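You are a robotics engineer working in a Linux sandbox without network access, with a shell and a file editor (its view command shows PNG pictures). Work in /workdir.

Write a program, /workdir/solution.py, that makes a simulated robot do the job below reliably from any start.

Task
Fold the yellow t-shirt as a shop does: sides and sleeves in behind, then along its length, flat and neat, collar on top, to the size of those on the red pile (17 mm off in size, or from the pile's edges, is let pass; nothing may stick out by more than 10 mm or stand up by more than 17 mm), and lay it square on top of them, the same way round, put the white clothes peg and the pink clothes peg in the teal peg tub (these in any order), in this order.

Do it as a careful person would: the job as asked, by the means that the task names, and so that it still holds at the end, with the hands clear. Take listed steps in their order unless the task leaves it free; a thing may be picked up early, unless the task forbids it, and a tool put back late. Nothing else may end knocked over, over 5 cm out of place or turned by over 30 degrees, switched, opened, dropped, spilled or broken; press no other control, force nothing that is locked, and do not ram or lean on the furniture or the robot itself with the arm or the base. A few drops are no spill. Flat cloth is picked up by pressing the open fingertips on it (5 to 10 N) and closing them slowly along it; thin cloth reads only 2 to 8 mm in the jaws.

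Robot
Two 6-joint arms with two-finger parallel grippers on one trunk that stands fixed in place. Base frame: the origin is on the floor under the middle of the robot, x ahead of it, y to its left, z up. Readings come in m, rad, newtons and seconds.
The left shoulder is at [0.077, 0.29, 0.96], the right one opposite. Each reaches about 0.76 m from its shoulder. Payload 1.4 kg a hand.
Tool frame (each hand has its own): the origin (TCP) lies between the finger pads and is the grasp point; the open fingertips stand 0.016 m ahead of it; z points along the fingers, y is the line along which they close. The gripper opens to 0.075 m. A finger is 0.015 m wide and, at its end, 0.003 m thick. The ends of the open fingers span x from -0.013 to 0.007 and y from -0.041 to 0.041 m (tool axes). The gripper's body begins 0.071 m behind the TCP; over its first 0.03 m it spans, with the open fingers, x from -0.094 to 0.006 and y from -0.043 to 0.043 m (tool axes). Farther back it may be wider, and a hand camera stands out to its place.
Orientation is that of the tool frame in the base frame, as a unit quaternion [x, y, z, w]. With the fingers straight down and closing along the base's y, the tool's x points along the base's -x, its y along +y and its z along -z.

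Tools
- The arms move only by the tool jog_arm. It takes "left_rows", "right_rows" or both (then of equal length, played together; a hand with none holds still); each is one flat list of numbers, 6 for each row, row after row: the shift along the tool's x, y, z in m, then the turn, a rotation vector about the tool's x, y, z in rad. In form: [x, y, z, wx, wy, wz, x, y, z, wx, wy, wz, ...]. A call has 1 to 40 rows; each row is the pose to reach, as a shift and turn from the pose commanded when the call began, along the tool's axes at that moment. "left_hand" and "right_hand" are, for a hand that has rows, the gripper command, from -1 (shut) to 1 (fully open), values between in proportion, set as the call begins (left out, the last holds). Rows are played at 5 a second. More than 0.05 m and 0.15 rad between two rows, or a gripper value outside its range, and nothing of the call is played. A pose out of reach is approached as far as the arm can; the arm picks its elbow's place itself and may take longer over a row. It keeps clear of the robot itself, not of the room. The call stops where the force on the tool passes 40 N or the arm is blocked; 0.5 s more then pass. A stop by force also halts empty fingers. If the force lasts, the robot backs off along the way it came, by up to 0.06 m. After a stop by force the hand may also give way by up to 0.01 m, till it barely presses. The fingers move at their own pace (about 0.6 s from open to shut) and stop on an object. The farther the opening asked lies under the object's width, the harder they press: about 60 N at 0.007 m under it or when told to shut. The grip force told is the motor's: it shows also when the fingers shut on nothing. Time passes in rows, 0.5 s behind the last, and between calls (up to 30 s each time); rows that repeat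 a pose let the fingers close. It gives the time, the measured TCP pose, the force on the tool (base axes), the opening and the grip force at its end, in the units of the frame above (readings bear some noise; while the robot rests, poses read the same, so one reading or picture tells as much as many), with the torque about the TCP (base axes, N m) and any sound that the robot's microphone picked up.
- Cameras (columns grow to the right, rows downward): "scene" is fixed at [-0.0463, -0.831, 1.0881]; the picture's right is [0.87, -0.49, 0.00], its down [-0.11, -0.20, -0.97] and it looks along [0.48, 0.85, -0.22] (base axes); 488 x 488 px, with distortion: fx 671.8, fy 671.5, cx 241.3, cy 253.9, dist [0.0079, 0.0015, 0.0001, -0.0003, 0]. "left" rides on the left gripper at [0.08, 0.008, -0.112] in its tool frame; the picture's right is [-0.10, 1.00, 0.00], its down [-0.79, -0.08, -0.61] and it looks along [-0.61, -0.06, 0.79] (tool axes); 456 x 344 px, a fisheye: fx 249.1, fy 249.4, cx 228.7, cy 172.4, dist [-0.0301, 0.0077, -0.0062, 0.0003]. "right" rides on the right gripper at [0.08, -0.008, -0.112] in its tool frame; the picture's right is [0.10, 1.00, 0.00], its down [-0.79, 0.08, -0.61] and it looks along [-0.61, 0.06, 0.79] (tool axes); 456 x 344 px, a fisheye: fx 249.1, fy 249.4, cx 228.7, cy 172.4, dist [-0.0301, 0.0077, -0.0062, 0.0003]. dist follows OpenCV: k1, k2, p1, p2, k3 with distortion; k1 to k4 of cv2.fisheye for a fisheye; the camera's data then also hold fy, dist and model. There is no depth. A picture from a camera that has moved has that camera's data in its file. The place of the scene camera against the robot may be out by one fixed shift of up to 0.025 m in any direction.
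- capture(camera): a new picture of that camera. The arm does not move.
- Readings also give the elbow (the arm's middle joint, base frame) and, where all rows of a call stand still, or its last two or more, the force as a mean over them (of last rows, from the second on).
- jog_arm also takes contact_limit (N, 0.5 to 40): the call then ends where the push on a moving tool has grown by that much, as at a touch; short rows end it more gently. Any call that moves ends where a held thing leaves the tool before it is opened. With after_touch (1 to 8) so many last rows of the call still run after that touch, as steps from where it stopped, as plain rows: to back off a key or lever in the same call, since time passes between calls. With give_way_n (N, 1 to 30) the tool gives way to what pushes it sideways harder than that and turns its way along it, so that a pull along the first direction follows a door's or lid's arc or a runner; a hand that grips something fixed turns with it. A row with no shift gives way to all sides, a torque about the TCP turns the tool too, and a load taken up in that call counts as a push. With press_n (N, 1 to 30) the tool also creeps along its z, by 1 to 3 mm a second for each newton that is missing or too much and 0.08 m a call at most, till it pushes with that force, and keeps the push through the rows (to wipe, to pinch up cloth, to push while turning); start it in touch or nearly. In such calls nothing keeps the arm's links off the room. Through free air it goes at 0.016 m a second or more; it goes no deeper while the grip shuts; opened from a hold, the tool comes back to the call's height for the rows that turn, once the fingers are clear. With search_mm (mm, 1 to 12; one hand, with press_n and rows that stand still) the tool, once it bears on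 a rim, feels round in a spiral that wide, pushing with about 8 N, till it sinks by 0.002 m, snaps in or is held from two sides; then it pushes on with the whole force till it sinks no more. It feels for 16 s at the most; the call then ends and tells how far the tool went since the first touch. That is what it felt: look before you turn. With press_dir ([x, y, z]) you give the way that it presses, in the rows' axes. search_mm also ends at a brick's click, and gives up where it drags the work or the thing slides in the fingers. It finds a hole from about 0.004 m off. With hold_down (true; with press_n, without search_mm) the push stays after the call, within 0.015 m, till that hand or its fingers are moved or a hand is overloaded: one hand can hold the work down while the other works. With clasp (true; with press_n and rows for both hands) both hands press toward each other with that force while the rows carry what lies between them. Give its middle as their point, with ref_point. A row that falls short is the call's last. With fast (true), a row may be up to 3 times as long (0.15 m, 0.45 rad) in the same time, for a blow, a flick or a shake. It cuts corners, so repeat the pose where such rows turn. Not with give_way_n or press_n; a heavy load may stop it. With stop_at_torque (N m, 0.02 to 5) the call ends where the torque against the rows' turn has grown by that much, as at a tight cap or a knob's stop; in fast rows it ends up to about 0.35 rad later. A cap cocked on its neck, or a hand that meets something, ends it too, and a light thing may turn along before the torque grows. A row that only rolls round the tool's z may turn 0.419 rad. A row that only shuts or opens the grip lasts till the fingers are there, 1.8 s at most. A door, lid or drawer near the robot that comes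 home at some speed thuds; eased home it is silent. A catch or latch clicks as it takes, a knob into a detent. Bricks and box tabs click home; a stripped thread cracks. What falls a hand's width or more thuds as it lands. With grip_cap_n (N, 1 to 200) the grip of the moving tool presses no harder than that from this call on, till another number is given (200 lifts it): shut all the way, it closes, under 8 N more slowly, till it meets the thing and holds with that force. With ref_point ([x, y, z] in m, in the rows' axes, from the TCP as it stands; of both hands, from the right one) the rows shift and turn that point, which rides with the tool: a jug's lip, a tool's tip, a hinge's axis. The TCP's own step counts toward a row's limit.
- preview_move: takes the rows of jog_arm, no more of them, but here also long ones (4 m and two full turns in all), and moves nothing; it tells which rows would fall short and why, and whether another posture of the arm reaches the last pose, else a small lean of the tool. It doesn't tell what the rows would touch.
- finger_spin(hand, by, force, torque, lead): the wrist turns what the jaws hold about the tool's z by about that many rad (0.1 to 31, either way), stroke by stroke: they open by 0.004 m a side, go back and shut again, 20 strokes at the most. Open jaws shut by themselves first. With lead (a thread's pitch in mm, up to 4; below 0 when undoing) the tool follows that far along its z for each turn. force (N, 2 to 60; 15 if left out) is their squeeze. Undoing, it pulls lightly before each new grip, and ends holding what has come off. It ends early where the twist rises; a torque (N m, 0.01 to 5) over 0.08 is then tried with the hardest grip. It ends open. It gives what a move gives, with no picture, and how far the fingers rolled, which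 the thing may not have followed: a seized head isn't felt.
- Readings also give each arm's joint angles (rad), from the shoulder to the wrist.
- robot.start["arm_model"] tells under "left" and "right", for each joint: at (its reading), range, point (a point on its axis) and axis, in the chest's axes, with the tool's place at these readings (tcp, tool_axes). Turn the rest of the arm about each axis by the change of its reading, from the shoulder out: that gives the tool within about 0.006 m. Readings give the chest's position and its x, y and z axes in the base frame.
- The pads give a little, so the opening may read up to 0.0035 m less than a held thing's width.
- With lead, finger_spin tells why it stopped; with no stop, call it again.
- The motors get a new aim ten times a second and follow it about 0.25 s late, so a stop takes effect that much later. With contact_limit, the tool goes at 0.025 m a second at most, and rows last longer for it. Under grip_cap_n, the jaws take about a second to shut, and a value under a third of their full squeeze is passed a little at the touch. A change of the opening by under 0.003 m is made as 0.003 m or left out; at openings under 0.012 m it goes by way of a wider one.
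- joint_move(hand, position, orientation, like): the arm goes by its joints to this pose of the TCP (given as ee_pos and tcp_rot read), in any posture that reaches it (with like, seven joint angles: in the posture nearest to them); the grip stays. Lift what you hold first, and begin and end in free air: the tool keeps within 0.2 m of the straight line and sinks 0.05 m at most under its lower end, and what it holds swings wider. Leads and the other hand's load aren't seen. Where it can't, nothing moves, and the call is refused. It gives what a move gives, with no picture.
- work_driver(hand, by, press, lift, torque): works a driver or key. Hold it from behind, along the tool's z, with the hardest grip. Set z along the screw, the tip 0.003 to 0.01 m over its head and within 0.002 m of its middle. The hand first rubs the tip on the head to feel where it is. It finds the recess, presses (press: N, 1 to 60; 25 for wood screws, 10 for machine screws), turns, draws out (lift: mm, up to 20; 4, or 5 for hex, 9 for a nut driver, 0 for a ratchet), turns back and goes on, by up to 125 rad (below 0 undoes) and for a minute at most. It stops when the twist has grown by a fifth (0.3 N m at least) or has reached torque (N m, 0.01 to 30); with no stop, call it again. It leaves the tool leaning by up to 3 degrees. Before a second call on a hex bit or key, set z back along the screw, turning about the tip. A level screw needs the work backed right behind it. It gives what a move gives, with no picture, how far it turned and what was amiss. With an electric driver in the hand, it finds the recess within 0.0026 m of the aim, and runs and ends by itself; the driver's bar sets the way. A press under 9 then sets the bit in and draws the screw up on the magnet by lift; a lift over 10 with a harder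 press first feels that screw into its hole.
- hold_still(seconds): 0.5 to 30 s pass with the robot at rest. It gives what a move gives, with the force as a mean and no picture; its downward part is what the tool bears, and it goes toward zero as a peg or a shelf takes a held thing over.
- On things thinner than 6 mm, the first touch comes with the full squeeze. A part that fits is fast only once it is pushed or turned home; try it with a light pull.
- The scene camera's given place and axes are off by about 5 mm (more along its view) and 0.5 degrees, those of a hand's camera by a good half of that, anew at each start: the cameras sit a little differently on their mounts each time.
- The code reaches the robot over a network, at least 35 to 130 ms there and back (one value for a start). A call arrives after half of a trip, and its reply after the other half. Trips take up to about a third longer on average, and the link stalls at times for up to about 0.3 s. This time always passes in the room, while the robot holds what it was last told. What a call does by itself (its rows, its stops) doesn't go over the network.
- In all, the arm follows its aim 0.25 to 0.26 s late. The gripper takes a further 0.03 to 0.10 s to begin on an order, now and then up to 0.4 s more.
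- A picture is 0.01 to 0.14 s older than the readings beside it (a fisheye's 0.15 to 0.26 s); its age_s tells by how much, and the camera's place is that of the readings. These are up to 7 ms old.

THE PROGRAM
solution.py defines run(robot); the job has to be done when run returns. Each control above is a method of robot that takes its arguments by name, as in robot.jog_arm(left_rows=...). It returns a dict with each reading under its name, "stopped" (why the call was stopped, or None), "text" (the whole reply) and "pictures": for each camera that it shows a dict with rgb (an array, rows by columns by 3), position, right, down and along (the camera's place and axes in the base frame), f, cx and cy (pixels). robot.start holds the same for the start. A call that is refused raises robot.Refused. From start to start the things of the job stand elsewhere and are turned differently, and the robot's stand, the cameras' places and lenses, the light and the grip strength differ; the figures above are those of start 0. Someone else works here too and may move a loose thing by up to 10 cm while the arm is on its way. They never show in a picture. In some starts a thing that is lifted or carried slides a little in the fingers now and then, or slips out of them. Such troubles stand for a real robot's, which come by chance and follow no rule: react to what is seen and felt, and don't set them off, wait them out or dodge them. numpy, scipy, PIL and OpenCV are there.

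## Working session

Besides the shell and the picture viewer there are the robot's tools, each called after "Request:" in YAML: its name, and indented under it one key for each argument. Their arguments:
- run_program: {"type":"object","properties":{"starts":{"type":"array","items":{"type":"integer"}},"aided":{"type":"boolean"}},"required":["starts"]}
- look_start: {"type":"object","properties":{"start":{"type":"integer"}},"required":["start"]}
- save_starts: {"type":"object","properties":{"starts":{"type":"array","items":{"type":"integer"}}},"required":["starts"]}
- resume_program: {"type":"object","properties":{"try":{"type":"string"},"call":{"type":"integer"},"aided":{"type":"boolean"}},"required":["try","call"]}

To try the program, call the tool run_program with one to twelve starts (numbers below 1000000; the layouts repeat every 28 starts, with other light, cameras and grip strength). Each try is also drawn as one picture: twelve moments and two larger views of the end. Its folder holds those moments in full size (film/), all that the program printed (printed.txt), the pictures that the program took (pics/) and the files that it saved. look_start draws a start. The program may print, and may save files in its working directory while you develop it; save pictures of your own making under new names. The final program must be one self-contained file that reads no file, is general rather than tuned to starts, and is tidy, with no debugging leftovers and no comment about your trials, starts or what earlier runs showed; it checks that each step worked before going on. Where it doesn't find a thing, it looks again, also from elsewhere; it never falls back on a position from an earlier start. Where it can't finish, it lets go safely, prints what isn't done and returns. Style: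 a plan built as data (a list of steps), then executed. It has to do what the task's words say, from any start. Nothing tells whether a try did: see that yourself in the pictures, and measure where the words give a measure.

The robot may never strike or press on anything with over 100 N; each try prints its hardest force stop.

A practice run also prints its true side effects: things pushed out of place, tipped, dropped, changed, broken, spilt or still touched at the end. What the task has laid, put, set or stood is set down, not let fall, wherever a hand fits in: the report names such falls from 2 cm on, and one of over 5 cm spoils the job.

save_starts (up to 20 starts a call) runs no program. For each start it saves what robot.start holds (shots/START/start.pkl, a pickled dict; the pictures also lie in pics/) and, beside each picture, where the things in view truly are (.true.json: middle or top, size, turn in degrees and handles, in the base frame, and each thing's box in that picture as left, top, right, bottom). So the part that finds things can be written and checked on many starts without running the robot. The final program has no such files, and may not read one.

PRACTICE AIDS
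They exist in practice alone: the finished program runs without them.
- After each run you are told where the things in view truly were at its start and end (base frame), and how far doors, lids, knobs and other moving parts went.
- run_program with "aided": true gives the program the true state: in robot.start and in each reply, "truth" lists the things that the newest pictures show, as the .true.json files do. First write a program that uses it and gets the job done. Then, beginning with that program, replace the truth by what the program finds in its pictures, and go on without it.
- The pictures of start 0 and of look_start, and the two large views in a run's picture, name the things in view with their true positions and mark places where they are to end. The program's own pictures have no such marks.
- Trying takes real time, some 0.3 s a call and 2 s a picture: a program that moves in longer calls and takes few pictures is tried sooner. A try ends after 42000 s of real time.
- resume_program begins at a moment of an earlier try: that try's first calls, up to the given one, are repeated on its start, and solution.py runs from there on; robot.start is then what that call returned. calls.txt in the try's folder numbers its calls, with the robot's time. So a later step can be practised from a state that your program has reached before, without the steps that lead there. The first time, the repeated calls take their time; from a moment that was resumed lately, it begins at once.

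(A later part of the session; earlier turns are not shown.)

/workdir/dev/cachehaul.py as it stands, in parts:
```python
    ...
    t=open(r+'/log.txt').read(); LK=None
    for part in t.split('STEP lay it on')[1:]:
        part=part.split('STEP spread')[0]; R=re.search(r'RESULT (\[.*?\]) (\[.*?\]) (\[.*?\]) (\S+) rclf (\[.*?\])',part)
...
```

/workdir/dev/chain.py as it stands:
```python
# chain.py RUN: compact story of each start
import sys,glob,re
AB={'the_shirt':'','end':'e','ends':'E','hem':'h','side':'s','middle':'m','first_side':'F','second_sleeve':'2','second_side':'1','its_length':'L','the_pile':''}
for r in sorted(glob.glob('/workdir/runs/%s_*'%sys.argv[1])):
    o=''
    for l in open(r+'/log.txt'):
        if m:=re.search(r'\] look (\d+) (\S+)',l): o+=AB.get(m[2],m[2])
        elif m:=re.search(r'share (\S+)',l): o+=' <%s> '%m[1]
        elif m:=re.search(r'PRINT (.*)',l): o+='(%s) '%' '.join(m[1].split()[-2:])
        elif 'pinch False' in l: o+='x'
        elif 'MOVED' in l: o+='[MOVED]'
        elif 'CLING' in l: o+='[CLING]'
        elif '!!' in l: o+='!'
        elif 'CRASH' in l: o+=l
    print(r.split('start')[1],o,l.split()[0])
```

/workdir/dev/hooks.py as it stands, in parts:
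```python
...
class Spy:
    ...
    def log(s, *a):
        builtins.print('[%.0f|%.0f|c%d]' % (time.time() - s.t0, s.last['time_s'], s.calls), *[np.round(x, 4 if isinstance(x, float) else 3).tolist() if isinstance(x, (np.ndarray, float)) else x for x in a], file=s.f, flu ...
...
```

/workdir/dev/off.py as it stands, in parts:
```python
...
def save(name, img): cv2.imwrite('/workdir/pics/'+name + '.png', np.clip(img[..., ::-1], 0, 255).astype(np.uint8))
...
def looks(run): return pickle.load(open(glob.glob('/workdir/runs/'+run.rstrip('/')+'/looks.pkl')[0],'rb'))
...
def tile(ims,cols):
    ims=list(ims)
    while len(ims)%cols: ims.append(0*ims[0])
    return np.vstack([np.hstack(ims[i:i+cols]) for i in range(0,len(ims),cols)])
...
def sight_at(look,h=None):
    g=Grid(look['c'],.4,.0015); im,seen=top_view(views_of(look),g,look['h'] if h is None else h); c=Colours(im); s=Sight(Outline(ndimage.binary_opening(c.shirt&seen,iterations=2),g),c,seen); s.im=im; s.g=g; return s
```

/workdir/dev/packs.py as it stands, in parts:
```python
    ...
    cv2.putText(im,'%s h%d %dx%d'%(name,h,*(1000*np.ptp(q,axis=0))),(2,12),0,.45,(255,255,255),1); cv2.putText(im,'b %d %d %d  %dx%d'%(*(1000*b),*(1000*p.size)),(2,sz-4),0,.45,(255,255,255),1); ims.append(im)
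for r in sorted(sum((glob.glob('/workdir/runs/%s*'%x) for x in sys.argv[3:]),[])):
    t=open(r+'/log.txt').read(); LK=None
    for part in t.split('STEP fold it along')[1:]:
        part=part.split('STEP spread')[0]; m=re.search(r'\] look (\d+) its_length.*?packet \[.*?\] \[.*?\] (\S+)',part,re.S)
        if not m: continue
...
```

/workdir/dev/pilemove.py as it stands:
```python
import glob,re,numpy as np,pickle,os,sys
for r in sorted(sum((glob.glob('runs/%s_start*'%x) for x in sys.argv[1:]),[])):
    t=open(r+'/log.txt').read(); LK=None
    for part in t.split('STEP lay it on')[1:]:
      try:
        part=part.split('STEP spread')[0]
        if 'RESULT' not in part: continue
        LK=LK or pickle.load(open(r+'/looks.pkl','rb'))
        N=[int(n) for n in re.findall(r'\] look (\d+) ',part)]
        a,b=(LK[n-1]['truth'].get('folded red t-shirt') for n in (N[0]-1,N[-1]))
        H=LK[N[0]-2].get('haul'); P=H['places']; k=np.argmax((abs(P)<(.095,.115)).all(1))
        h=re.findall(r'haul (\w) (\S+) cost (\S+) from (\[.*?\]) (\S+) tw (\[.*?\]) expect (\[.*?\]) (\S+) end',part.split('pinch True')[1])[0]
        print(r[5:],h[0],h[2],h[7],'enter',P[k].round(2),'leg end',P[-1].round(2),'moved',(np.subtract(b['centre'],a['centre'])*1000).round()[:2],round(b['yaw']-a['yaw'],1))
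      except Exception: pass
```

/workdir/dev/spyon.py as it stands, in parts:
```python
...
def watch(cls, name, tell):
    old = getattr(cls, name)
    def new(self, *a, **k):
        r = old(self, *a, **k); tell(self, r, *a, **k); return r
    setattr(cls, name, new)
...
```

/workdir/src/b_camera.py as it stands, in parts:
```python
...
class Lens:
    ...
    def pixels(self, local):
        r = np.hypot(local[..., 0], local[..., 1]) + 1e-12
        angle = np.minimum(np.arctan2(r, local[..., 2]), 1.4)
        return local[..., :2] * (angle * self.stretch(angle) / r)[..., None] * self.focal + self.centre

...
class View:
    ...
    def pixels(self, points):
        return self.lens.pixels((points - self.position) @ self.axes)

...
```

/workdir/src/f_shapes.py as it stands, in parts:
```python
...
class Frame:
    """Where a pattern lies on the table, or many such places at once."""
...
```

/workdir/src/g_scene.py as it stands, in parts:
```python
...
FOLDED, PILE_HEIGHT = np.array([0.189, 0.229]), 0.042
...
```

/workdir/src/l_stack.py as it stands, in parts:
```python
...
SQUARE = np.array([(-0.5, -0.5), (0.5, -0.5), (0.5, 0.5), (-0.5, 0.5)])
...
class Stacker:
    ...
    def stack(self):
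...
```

Request:
run_program:
  starts: [254,282,257,285,267,295,242,270,246,240,253,248]
  aided: true

```text
start 254: the program ran to its end; ended at 1088 s after 587 calls; force stops 0; side effects: none; picture: runs/055_start254/film.png
truly, at the start (base frame, m): yellow t-shirt middle [0.373, 0.488, 0.766], its own corners (two of the hem, then the upper outer ends) [[0.387, 0.5, 0.741], [0.321, 0.497, 0.741], [0.279, 0.494, 0.745], [0.469, 0.513, 0.741]], the middle of its top edge [0.271, 0.54, 0.741], 24% lying open; white clothes peg middle [0.396, 0.236, 0.748], turned -72.0 degrees; teal peg tub top [0.566, -0.006, 0.744], turned -62.0 degrees; pink clothes peg middle [0.519, 0.107, 0.748], turned -178.0 degrees
truly, at the end (base frame, m): yellow t-shirt middle [0.406, 0.35, 0.747], its own corners (two of the hem, then the upper outer ends) [[0.548, 0.135, 0.744], [0.297, 0.292, 0.748], [0.434, 0.603, 0.772], [0.276, 0.18, 0.741]], the middle of its top edge [0.28, 0.442, 0.742], 60% lying open; white clothes peg middle [0.479, 0.027, 0.748], turned -74.0 degrees; teal peg tub top [0.566, -0.006, 0.744], turned -62.0 degrees; pink clothes peg middle [0.478, 0.079, 0.748], turned -50.0 degrees; folded red t-shirt middle [0.707, 0.22, 0.771], turned -47.0 degrees; folded red t-shirt middle [0.705, 0.22, 0.75], turned -49.0 degrees

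start 282: the program ran to its end; ended at 1035 s after 621 calls; force stops 0; side effects: none; picture: runs/055_start282/film.png
truly, at the start (base frame, m): yellow t-shirt middle [0.373, 0.488, 0.766], its own corners (two of the hem, then the upper outer ends) [[0.387, 0.5, 0.741], [0.321, 0.497, 0.741], [0.279, 0.494, 0.745], [0.469, 0.513, 0.741]], the middle of its top edge [0.271, 0.54, 0.741], 24% lying open; white clothes peg middle [0.396, 0.236, 0.748], turned -72.0 degrees; teal peg tub top [0.566, -0.006, 0.744], turned -62.0 degrees; pink clothes peg middle [0.519, 0.107, 0.748], turned -178.0 degrees; teal peg tub middle [0.566, -0.006, 0.76], turned -62.0 degrees
truly, at the end (base frame, m): yellow t-shirt middle [0.349, 0.598, 0.762], its own corners (two of the hem, then the upper outer ends) [[0.441, 0.522, 0.756], [0.478, 0.444, 0.744], [0.278, 0.639, 0.762], [0.335, 0.651, 0.76]], the middle of its top edge [0.377, 0.65, 0.754], 28% lying open; white clothes peg middle [0.486, 0.035, 0.748], turned -60.0 degrees; teal peg tub top [0.566, -0.006, 0.744], turned -62.0 degrees; pink clothes peg middle [0.534, 0.094, 0.748], turned -117.0 degrees; folded red t-shirt middle [0.707, 0.22, 0.771], turned -47.0 degrees; folded red t-shirt middle [0.705, 0.22, 0.75], turned -49.0 degrees

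start 257: the program ran to its end; ended at 1037 s after 584 calls; force stops 0; side effects: none; picture: runs/055_start257/film.png
truly, at the start (base frame, m): yellow t-shirt middle [0.381, 0.432, 0.766], its own corners (two of the hem, then the upper outer ends) [[0.4, 0.437, 0.741], [0.339, 0.465, 0.741], [0.3, 0.481, 0.745], [0.478, 0.411, 0.741]], the middle of its top edge [0.315, 0.526, 0.741], 24% lying open; white clothes peg middle [0.443, 0.189, 0.748], turned 49.0 degrees; teal peg tub top [0.614, 0.092, 0.744], turned -63.0 degrees; pink clothes peg middle [0.523, 0.15, 0.748], turned 42.0 degrees; teal peg tub middle [0.614, 0.092, 0.76], turned -63.0 degrees
truly, at the end (base frame, m): yellow t-shirt middle [0.446, 0.385, 0.744], its own corners (two of the hem, then the upper outer ends) [[0.698, 0.471, 0.753], [0.458, 0.657, 0.748], [0.317, 0.341, 0.742], [0.555, 0.154, 0.751]], the middle of its top edge [0.316, 0.243, 0.742], 90% lying open; white clothes peg middle [0.531, 0.064, 0.748], turned -31.0 degrees; teal peg tub top [0.614, 0.092, 0.744], turned -63.0 degrees; pink clothes peg middle [0.605, -0.019, 0.748], turned -48.0 degrees; teal peg tub middle [0.614, 0.092, 0.76], turned -63.0 degrees; folded red t-shirt middle [0.712, 0.317, 0.771], turned -36.0 degrees; folded red t-shirt middle [0.705, 0.323, 0.75], turned -38.0 degrees

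start 285: the program ran to its end; ended at 1044 s after 577 calls; force stops 0; side effects: none; picture: runs/055_start285/film.png
truly, at the start (base frame, m): yellow t-shirt middle [0.381, 0.432, 0.766], its own corners (two of the hem, then the upper outer ends) [[0.4, 0.437, 0.741], [0.339, 0.465, 0.741], [0.3, 0.481, 0.745], [0.478, 0.411, 0.741]], the middle of its top edge [0.315, 0.526, 0.741], 24% lying open; white clothes peg middle [0.443, 0.189, 0.748], turned 49.0 degrees; teal peg tub top [0.614, 0.092, 0.744], turned -63.0 degrees; pink clothes peg middle [0.523, 0.15, 0.748], turned 42.0 degrees; teal peg tub middle [0.614, 0.092, 0.76], turned -63.0 degrees
truly, at the end (base frame, m): yellow t-shirt middle [0.331, 0.422, 0.754], its own corners (two of the hem, then the upper outer ends) [[0.3, 0.659, 0.752], [0.362, 0.448, 0.748], [0.433, 0.18, 0.753], [0.259, 0.572, 0.744]], the middle of its top edge [0.298, 0.339, 0.742], 36% lying open; white clothes peg middle [0.539, 0.049, 0.748], turned -18.0 degrees; teal peg tub top [0.614, 0.092, 0.744], turned -63.0 degrees; pink clothes peg middle [0.585, -0.001, 0.748], turned -8.0 degrees; folded red t-shirt middle [0.712, 0.317, 0.771], turned -36.0 degrees; folded red t-shirt middle [0.705, 0.323, 0.75], turned -38.0 degrees

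start 267: the program ran to its end; ended at 1038 s after 569 calls; force stops 0; side effects: none; picture: runs/055_start267/film.png
truly, at the start (base frame, m): yellow t-shirt middle [0.419, 0.421, 0.766], its own corners (two of the hem, then the upper outer ends) [[0.437, 0.424, 0.741], [0.38, 0.457, 0.741], [0.343, 0.478, 0.745], [0.512, 0.389, 0.741]], the middle of its top edge [0.362, 0.521, 0.741], 24% lying open; white clothes peg middle [0.438, 0.174, 0.748], turned 68.0 degrees; teal peg tub top [0.584, 0.007, 0.744], turned -32.0 degrees; pink clothes peg middle [0.527, 0.086, 0.748], turned 32.0 degrees; folded red t-shirt middle [0.621, 0.283, 0.771], turned -68.0 degrees; folded red t-shirt middle [0.613, 0.288, 0.75], turned -71.0 degrees
truly, at the end (base frame, m): yellow t-shirt middle [0.409, 0.339, 0.748], its own corners (two of the hem, then the upper outer ends) [[0.296, 0.266, 0.747], [0.568, 0.119, 0.75], [0.256, 0.193, 0.744], [0.427, 0.586, 0.752]], the middle of its top edge [0.294, 0.448, 0.742], 57% lying open; white clothes peg middle [0.631, 0.107, 0.748], turned -9.0 degrees; teal peg tub top [0.584, 0.007, 0.744], turned -32.0 degrees; pink clothes peg middle [0.512, 0.067, 0.748], turned 12.0 degrees; teal peg tub middle [0.584, 0.007, 0.76], turned -32.0 degrees; folded red t-shirt middle [0.622, 0.282, 0.771], turned -67.0 degrees; folded red t-shirt middle [0.614, 0.287, 0.75], turned -70.0 degrees

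start 295: the program ran to its end; ended at 1083 s after 590 calls; force stops 0; side effects: none; picture: runs/055_start295/film.png
truly, at the start (base frame, m): yellow t-shirt middle [0.419, 0.421, 0.766], its own corners (two of the hem, then the upper outer ends) [[0.437, 0.424, 0.741], [0.38, 0.457, 0.741], [0.343, 0.478, 0.745], [0.512, 0.389, 0.741]], the middle of its top edge [0.362, 0.521, 0.741], 24% lying open; white clothes peg middle [0.438, 0.174, 0.748], turned 68.0 degrees; teal peg tub top [0.584, 0.007, 0.744], turned -32.0 degrees; pink clothes peg middle [0.527, 0.086, 0.748], turned 32.0 degrees; folded red t-shirt middle [0.621, 0.283, 0.771], turned -68.0 degrees; folded red t-shirt middle [0.613, 0.288, 0.75], turned -71.0 degrees
truly, at the end (base frame, m): yellow t-shirt middle [0.312, 0.405, 0.753], its own corners (two of the hem, then the upper outer ends) [[0.301, 0.392, 0.745], [0.274, 0.162, 0.747], [0.38, 0.249, 0.741], [0.278, 0.654, 0.759]], the middle of its top edge [0.317, 0.427, 0.742], 46% lying open; white clothes peg middle [0.64, 0.114, 0.748], turned -6.0 degrees; teal peg tub top [0.584, 0.007, 0.744], turned -32.0 degrees; pink clothes peg middle [0.523, 0.071, 0.748], turned 24.0 degrees; folded red t-shirt middle [0.621, 0.283, 0.771], turned -68.0 degrees; folded red t-shirt middle [0.613, 0.288, 0.75], turned -71.0 degrees; teal peg tub middle [0.584, 0.007, 0.76], turned -32.0 degrees

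start 242: the program ran to its end; ended at 1049 s after 575 calls; force stops 1, the hardest at 40 N; side effects: none; picture: runs/055_start242/film.png
truly, at the start (base frame, m): yellow t-shirt middle [0.338, 0.479, 0.766], its own corners (two of the hem, then the upper outer ends) [[0.353, 0.49, 0.741], [0.286, 0.493, 0.741], [0.244, 0.495, 0.745], [0.435, 0.494, 0.741]], the middle of its top edge [0.241, 0.542, 0.741], 24% lying open; white clothes peg middle [0.392, 0.259, 0.748], turned 38.0 degrees; teal peg tub top [0.581, 0.101, 0.744], turned -46.0 degrees; pink clothes peg middle [0.45, 0.173, 0.748], turned 13.0 degrees; teal peg tub middle [0.581, 0.101, 0.76], turned -46.0 degrees; folded red t-shirt middle [0.627, 0.361, 0.771], turned -31.0 degrees; folded red t-shirt middle [0.62, 0.367, 0.75], turned -34.0 degrees
truly, at the end (base frame, m): yellow t-shirt middle [0.341, 0.429, 0.752], its own corners (two of the hem, then the upper outer ends) [[0.337, 0.5, 0.742], [0.351, 0.693, 0.742], [0.294, 0.431, 0.741], [0.414, 0.2, 0.753]], the middle of its top edge [0.377, 0.326, 0.742], 49% lying open; white clothes peg middle [0.508, 0.216, 0.748], turned -13.0 degrees; pink clothes peg middle [0.452, 0.202, 0.748], turned -38.0 degrees

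start 270: the program ran to its end; ended at 1042 s after 560 calls; force stops 0; side effects: none; picture: runs/055_start270/film.png
truly, at the start (base frame, m): yellow t-shirt middle [0.338, 0.479, 0.766], its own corners (two of the hem, then the upper outer ends) [[0.353, 0.49, 0.741], [0.286, 0.493, 0.741], [0.244, 0.495, 0.745], [0.435, 0.494, 0.741]], the middle of its top edge [0.241, 0.542, 0.741], 24% lying open; white clothes peg middle [0.392, 0.259, 0.748], turned 38.0 degrees; teal peg tub top [0.581, 0.101, 0.744], turned -46.0 degrees; pink clothes peg middle [0.45, 0.173, 0.748], turned 13.0 degrees; teal peg tub middle [0.581, 0.101, 0.76], turned -46.0 degrees
truly, at the end (base frame, m): yellow t-shirt middle [0.301, 0.428, 0.753], its own corners (two of the hem, then the upper outer ends) [[0.251, 0.505, 0.742], [0.327, 0.682, 0.748], [0.192, 0.49, 0.741], [0.415, 0.286, 0.741]], the middle of its top edge [0.304, 0.323, 0.742], 49% lying open; white clothes peg middle [0.642, 0.161, 0.748], turned -17.0 degrees; teal peg tub top [0.581, 0.101, 0.744], turned -46.0 degrees; pink clothes peg middle [0.443, 0.167, 0.748], turned -10.0 degrees; folded red t-shirt middle [0.627, 0.361, 0.771], turned -31.0 degrees; folded red t-shirt middle [0.62, 0.367, 0.75], turned -34.0 degrees; teal peg tub middle [0.581, 0.101, 0.76], turned -46.0 degrees

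start 246: the program ran to its end; ended at 1168 s after 706 calls; force stops 0; side effects: none; picture: runs/055_start246/film.png
truly, at the start (base frame, m): yellow t-shirt middle [0.589, 0.332, 0.766], its own corners (two of the hem, then the upper outer ends) [[0.606, 0.325, 0.741], [0.575, 0.384, 0.741], [0.554, 0.421, 0.745], [0.652, 0.256, 0.741]], the middle of its top edge [0.593, 0.447, 0.741], 24% lying open; white clothes peg middle [0.379, 0.014, 0.748], turned 8.0 degrees; teal peg tub top [0.386, -0.145, 0.744], turned -107.0 degrees; pink clothes peg middle [0.491, 0.056, 0.748], turned 32.0 degrees; teal peg tub middle [0.386, -0.145, 0.76], turned -107.0 degrees
truly, at the end (base frame, m): yellow t-shirt middle [0.54, 0.236, 0.759], its own corners (two of the hem, then the upper outer ends) [[0.685, 0.147, 0.742], [0.619, 0.043, 0.76], [0.605, 0.194, 0.776], [0.476, 0.314, 0.767]], the middle of its top edge [0.535, 0.293, 0.782], 28% lying open; white clothes peg middle [0.449, -0.204, 0.748], turned -107.0 degrees; teal peg tub top [0.386, -0.145, 0.744], turned -107.0 degrees; pink clothes peg middle [0.44, -0.065, 0.748], turned -52.0 degrees
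truly, parts that move: top dark chest of drawers dark drawer slides from 0 (shut) to 313 (open) mm: 0 at the start, 0 to 0 on the way, 0 at the end

start 240: the program ran to its end; ended at 1052 s after 611 calls; force stops 0; side effects: none; picture: runs/055_start240/film.png
truly, at the start (base frame, m): yellow t-shirt middle [0.414, 0.307, 0.766], its own corners (two of the hem, then the upper outer ends) [[0.43, 0.316, 0.741], [0.364, 0.327, 0.741], [0.322, 0.334, 0.745], [0.512, 0.311, 0.741]], the middle of its top edge [0.325, 0.381, 0.741], 24% lying open; white clothes peg middle [0.463, 0.005, 0.748], turned -65.0 degrees; pink clothes peg middle [0.491, -0.089, 0.748], turned 30.0 degrees
truly, at the end (base frame, m): yellow t-shirt middle [0.43, 0.339, 0.746], its own corners (two of the hem, then the upper outer ends) [[0.494, 0.602, 0.742], [0.367, 0.388, 0.742], [0.594, 0.129, 0.749], [0.21, 0.398, 0.747]], the middle of its top edge [0.353, 0.187, 0.742], 72% lying open; white clothes peg middle [0.635, -0.086, 0.748], turned 177.0 degrees; teal peg tub top [0.609, -0.17, 0.744], turned -30.0 degrees; pink clothes peg middle [0.516, -0.133, 0.748], turned 90.0 degrees

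start 253: the program ran to its end; ended at 1094 s after 620 calls; force stops 0; side effects: none; picture: runs/055_start253/film.png
truly, at the start (base frame, m): yellow t-shirt middle [0.54, 0.334, 0.766], its own corners (two of the hem, then the upper outer ends) [[0.558, 0.327, 0.741], [0.524, 0.385, 0.741], [0.503, 0.421, 0.745], [0.606, 0.26, 0.741]], the middle of its top edge [0.541, 0.449, 0.741], 24% lying open; white clothes peg middle [0.339, 0.044, 0.748], turned 112.0 degrees; teal peg tub top [0.341, -0.218, 0.744], turned -83.0 degrees; pink clothes peg middle [0.394, -0.064, 0.748], turned 43.0 degrees; teal peg tub middle [0.341, -0.218, 0.76], turned -83.0 degrees; folded red t-shirt middle [0.611, -0.092, 0.771], turned -105.0 degrees; folded red t-shirt middle [0.609, -0.089, 0.75], turned -108.0 degrees
truly, at the end (base frame, m): yellow t-shirt middle [0.38, 0.135, 0.761], its own corners (two of the hem, then the upper outer ends) [[0.427, 0.242, 0.749], [0.47, 0.133, 0.752], [0.37, 0.157, 0.758], [0.396, 0.226, 0.741]], the middle of its top edge [0.463, 0.193, 0.748], 24% lying open; white clothes peg middle [0.449, -0.218, 0.748], turned 134.0 degrees; teal peg tub top [0.341, -0.218, 0.744], turned -83.0 degrees; pink clothes peg middle [0.538, -0.237, 0.748], turned -49.0 degrees; folded red t-shirt middle [0.591, -0.103, 0.771], turned -120.0 degrees; folded red t-shirt middle [0.609, -0.089, 0.75], turned -108.0 degrees; teal peg tub middle [0.341, -0.218, 0.76], turned -83.0 degrees
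truly, parts that move: top dark chest of drawers dark drawer slides from 0 (shut) to 313 (open) mm: 0 at the start, 0 to 0 on the way, 0 at the end

start 248: the program ran to its end; ended at 1051 s after 571 calls; force stops 0; side effects: none; picture: runs/055_start248/film.png
truly, at the start (base frame, m): yellow t-shirt middle [0.603, 0.07, 0.766], its own corners (two of the hem, then the upper outer ends) [[0.622, 0.071, 0.741], [0.568, 0.11, 0.741], [0.533, 0.134, 0.745], [0.693, 0.029, 0.741]], the middle of its top edge [0.556, 0.175, 0.741], 24% lying open; white clothes peg middle [0.494, -0.101, 0.748], turned -68.0 degrees; teal peg tub top [0.454, -0.288, 0.744], turned -66.0 degrees; pink clothes peg middle [0.418, -0.145, 0.748], turned 150.0 degrees; teal peg tub middle [0.454, -0.288, 0.76], turned -66.0 degrees
truly, at the end (base frame, m): yellow t-shirt middle [0.5, 0.183, 0.753], its own corners (two of the hem, then the upper outer ends) [[0.519, 0.185, 0.742], [0.36, -0.01, 0.742], [0.442, 0.024, 0.741], [0.621, 0.428, 0.751]], the middle of its top edge [0.544, 0.209, 0.742], 43% lying open; white clothes peg middle [0.583, -0.368, 0.748], turned -143.0 degrees; teal peg tub top [0.454, -0.288, 0.744], turned -66.0 degrees; pink clothes peg middle [0.382, -0.381, 0.748], turned 149.0 degrees; teal peg tub middle [0.454, -0.288, 0.76], turned -66.0 degrees
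```

```bash
cd /workdir; python3 dev/chain.py 055; grep -H "RESULT" runs/055*/log.txt | sed 's/runs.055_start//; s/.log.txt//' | cut -c1-150; cat dev/seq.py
```

```text
240 xeEhssF22L <0.76> (shirt DEV) meEeEeEhssF22(ONE hand) L(pile's size) ee(wall)  [4616|1052|c611]
242 xeEheEeEeEee!xEEeEeEeEeEeE(spread out) E(wall)  [4643|1049|c575]
246 eEhssF22L(pile's size) meEs(of reach) sF22(ONE hand) L(pile's size) eeEeEssF22L <1.00> (stands up) (wall)  [5201|1168|c706]
248 eEsss(lies twisted) eExssss(lies twisted) eeEeEeeeeeeeeeE(wall)  [4557|1051|c571]
253 eEhssF22L[MOVED] <1.87> (pile's size) meeeeEeEexEEhssF22(ONE hand) L(pile's size) (wall)  [4863|1094|c620]
254 eEhseEeE!seEeEeeEeEexEEeE(spread out) Ee(wall)  [4529|1088|c587]
257 eeEeEeEeEeEseEseEseEseE(spread out) x(the shirt) F(lies twisted) eE(wall)  [4623|1036|c584]
267 eEhmeEexEEeEeEexEEexEEeEeE(spread out) xEEe(wall)  [4581|1038|c569]
270 eEheeEeEeEs(lies twisted) eEeEs(lies twisted) eEeEeEeEe(wall)  [4650|1042|c560]
282 eExhxhxheEeeeEeEeeEeEsx(the shirt) F(lies twisted) eEsF22(ONE hand) L <1.44> (pile's size) (wall)  [4808|1034|c621]
285 eeEheEseEseEseEeEseEseE(spread out) s(wall)  [4555|1044|c577]
295 eEhmeEexEEeEexEEexEEeEexEEex(spread out) EexEE(wall)  [4654|1083|c590]
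240:[2246|536|c333]   RESULT [184, 225] [189, 232] [12, -2] -0.079 rclf [12, 0, -10, 11] b 7 h 39 37 share 0.76
246:[5091|1139|c690]   RESULT [191, 230] [195, 238] [4, -2] 0.053 rclf [6, -1, 3, 6] b 6 h 43 43 share 1.00
253:[2216|511|c317]   RESULT [175, 208] [182, 224] [26, 3] -0.008 rclf [25, -2, -32, -3] b 10 h 43 44 share 1.87
282:[4639|1006|c606]   RESULT [197, 214] [204, 225] [7, 4] -0.136 rclf [9, 3, 7, 9] b 10 h 50 49 share 1.44
# seq.py RUN size cols start:first-last ...: looks with the grips that were then taken
exec(open('/workdir/dev/off.py').read())
import re
ims=[]; N=int(sys.argv[2])
for a in sys.argv[4:]:
    s,rg=a.split(':'); r=glob.glob('/workdir/runs/%s_start%s'%(sys.argv[1],s))[0]; lo,hi=map(int,rg.split('-')); Ls=pickle.load(open(r+'/looks.pkl','rb'))
    parts=re.split(r'\] look (?=\d+ )',open(r+'/log.txt').read())
    for k in range(lo,hi+1):
        g=Grid(Ls[k-1]['c'],.3,.6/N); im=top_view(views_of(Ls[k-1]),g,.005)[0].clip(0,255).astype(np.uint8)[:N,:N].copy(); m=re.findall(r' try (\w+) (.*)',parts[k])
        if Ls[k-1]['K'] is not None:
            for i,p in enumerate(Ls[k-1]['K'][:5]): cv2.putText(im,'hHsSn'[i],tuple(g.pixels(p).astype(int)),0,.4,(255,0,0),1)
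        for p in re.findall(r'\[.*?\]',m[-1][1] if m else ''): cv2.circle(im,tuple(g.pixels(np.array(eval(p))).astype(int)),4,(0,0,255),-1)
        cv2.putText(im,'%s/%d>%s'%(s,k,m[-1][0] if m else ''),(3,14),0,.5,(255,255,255),1); ims.append(cv2.resize(im,(N,N)))
save('tmp',tile(ims,int(sys.argv[3])))
```

```bash
cd /workdir && python3 dev/packs.py 230 8 055; for s in 253 240 246 282; do grep -h " haul \| seen \|MOVED" runs/055_start$s/log.txt | cut -c1-150; echo; done; python3 dev/pilemove.py 055
```

```text
[1761|462|c289]   haul r -0.1 cost 17.1 from [-284, -255] 1.72 tw [-0.0, -0.6, -0.21] expect [779] 0.0 end [75, -82] 0.0
[1810|470|c294]   haul r -0.1 cost 17.1 from [-284, -255] 1.72 tw [0.0, -0.6, -0.21] expect [779] 0.419 end [75, -82] 0.0
[2039|480|c295]    MOVED folded red t-shirt [0.611, -0.092, 0.771] [0.591, -0.103, 0.771]
[2089|484|c298] True   seen [0, -21] area 0.037 cam [192, 191] hand [95, -3]
[2089|484|c298]   haul r 0.02 cost 18.5 from [95, -3] 0.3 tw [-0.16, -0.01, 0.12] expect [84] -0.011 end [75, -84] -0.068
[2154|488|c301] True   seen [-20, 1] area 0.034 cam [133, 197] hand [78, -69]
[2155|488|c301]   haul r 0.02 cost 15.5 from [78, -69] -0.01 tw [0.13, 0.12, 0.12] expect [7] -0.048 end [73, -75] -0.048

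[1794|487|c307]   haul l -0.35 cost 26.2 from [-362, -109] 0.82 tw [0.0, -0.53, -0.46] expect [746] -0.024 end [70, -84] -0.024
[1836|496|c312]   haul l -0.4 cost 23.0 from [-362, -109] 0.82 tw [0.0, -0.51, -0.44] expect [752] -0.026 end [71, -84] -0.02
[2098|510|c316] False   seen [-15, -33] area 0.024 cam [-159, 254] hand [18, -18]
[2099|510|c316]   haul l -0.4 cost 24.2 from [18, -18] -0.03 tw [-0.42, -0.36, -0.2] expect [97] -0.125 end [67, -88] -0.061
[2182|516|c319] True   seen [-23, -24] area 0.039 cam [85, 222] hand [52, -85]
[2182|516|c319]   haul l -0.4 cost 15.6 from [52, -85] -0.12 tw [-0.39, -0.38, -0.36] expect [7] -0.089 end [59, -83] -0.089

[1731|444|c294]   haul r 0.15 cost 10.5 from [-347, -118] 1.45 tw [0.0, -0.6, -0.18] expect [680] 0.002 end [75, -82] 0.002
[1779|452|c299]   haul r 0.13 cost 10.4 from [-347, -118] 1.45 tw [0.0, -0.6, -0.18] expect [681] 0.383 end [75, -82] 0.002
[2063|465|c303] True   seen [-5, -10] area 0.039 cam [231, 165] hand [85, 0]
[2063|465|c303]   haul r 0.19 cost 3.8 from [85, 0] 0.33 tw [-0.13, -0.04, 0.04] expect [82] 0.03 end [74, -82] -0.024
[2124|468|c306] True   seen [-6, -12] area 0.036 cam [201, 182] hand [76, -67]
[2124|468|c306]   haul r 0.19 cost 4.8 from [76, -67] 0.03 tw [0.06, 0.06, 0.05] expect [14] -0.025 end [73, -80] -0.025
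[4866|1092|c662]   haul r -0.1 cost 10.0 from [-348, -105] 1.58 tw [-0.0, -0.6, -0.18] expect [675] 0.002 end [75, -82] 0.002
[4893|1100|c667]   haul r -0.12 cost 10.0 from [-348, -105] 1.58 tw [0.0, -0.6, -0.18] expect [675] 0.38 end [75, -82] 0.002
[5012|1113|c671] True   seen [2, -13] area 0.041 cam [229, 163] hand [84, 0]
[5012|1113|c671]   haul r -0.04 cost 5.9 from [84, 0] 0.31 tw [-0.14, -0.03, 0.06] expect [84] 0.014 end [75, -84] -0.033
[5049|1117|c674] True   seen [2, -9] area 0.037 cam [199, 181] hand [75, -69]
[5050|1117|c674]   haul r -0.04 cost 5.0 from [75, -69] 0.01 tw [0.08, 0.08, 0.07] expect [16] -0.027 end [77, -84] -0.027

[4279|957|c578]   haul l -0.35 cost 7.1 from [-368, -60] 0.87 tw [0.0, -0.39, -0.2] expect [720] 0.003 end [75, -82] 0.003
[4326|966|c583]   haul l -0.33 cost 7.2 from [-368, -60] 0.87 tw [0.0, -0.39, -0.21] expect [720] 0.271 end [75, -82] 0.003
[4518|980|c587] False   seen [8, -49] area 0.025 cam [-21, 574] hand [61, 0]
[4519|980|c587]   haul l -0.33 cost 0.4 from [61, 0] 0.27 tw [-0.29, -0.15, 0.0] expect [84] 0.043 end [75, -82] -0.001
[4583|984|c590] False   seen [-11, -2] area 0.035 cam [-161, 296] hand [75, -67]
[4583|984|c590]   haul l -0.33 cost 0.3 from [75, -67] 0.04 tw [-0.07, -0.07, -0.06] expect [15] 0.002 end [76, -82] 0.002

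055_start240 l 23.0 -0.026 enter [-0.07  0.11] leg end [ 0.02 -0.02] moved [0. 0.] 0.0
055_start246 r 10.0 0.38 enter [-0.06  0.11] leg end [ 0.08 -0.  ] moved [0. 0.] 0.0
055_start253 r 17.1 0.419 enter [-0.09  0.11] leg end [ 0.1 -0. ] moved [-20. -11.] -15.0
055_start282 l 7.2 0.271 enter [-0.05  0.11] leg end [0.06 0.  ] moved [0. 0.] 0.0
```

View /workdir/pics/tmp.png

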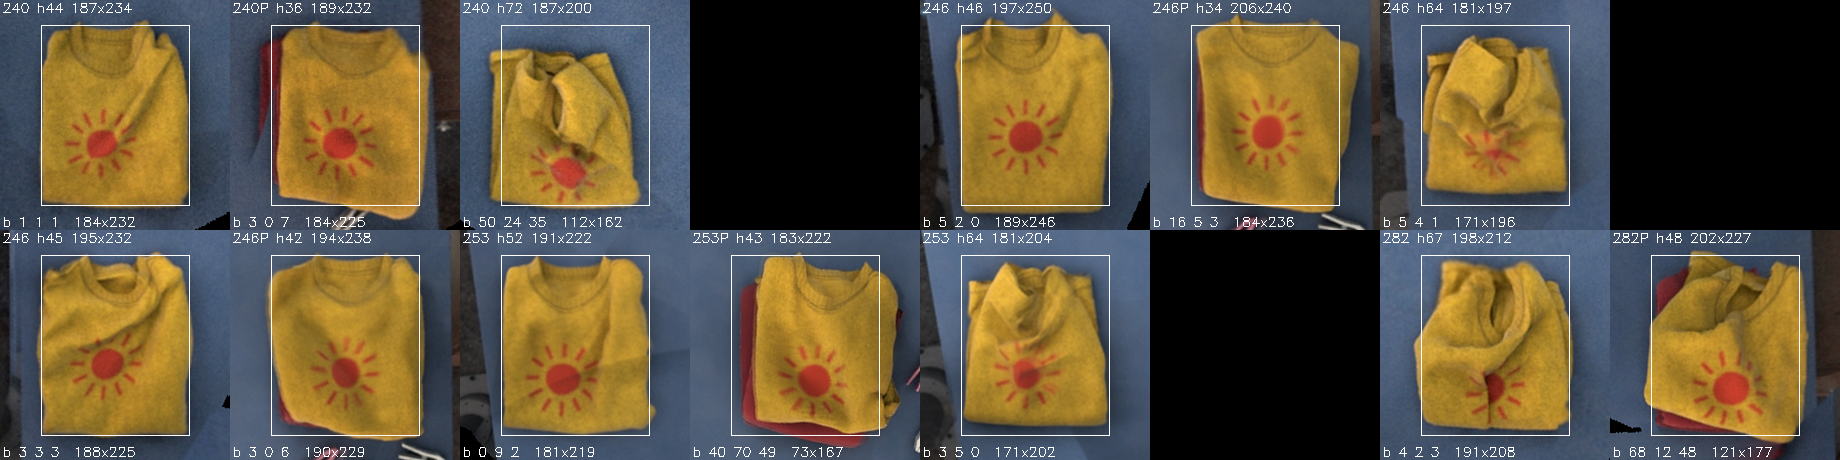

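```bash
cd /workdir && cat > dev/watch.py <<'E'
# watch.py size cols RUNS: looks during hauls, in the pile's frame, with the hand's path
exec(open('/workdir/dev/off.py').read())
import re
sz=int(sys.argv[1]); ims=[]
for r in sorted(sum((glob.glob('/workdir/runs/%s*'%x) for x in sys.argv[3:]),[])):
    t=open(r+'/log.txt').read(); LK=None
    for part in t.split('STEP lay it on')[1:]:
        part=part.split('STEP spread')[0]
        if ' seen ' not in part: continue
        LK=LK or pickle.load(open(r+'/looks.pkl','rb')); N=[int(n) for n in re.findall(r'\] look (\d+) ',part)]
        legs=[LK[n-1]['haul'] for n in [N[0]-1]+N if 'haul' in LK[n-1]]; P=Frame(*legs[-1]['pile'])
        for n in N[:int(os.environ.get('K',2))]:
            s=sight_at(LK[n-1],.042); u=np.linspace(-.22,.22,sz); im=cv2.remap(s.im,s.g.pixels(P(np.stack(np.meshgrid(u,.04-u),-1))).astype(np.float32),None,cv2.INTER_CUBIC).clip(0,255).astype(np.uint8)
            px=lambda p:(((np.array(p)-(0,.04))*[1,-1]+.22)/.44*sz).astype(np.int32)
            cv2.polylines(im,[px(SQUARE*FOLDED)],True,(255,255,255)); [cv2.polylines(im,[px(l['places'])],False,(0,255,255)) for l in legs]
            cv2.putText(im,r.split('runs/')[1],(3,14),0,.5,(255,255,255),1); ims.append(im)
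save('tmp',tile(ims,int(sys.argv[2])))
E
K=1 python3 dev/watch.py 300 6 055 052_start202 050_start190 054_start220 052_start203 054_start219
```

```text
(no output)
```

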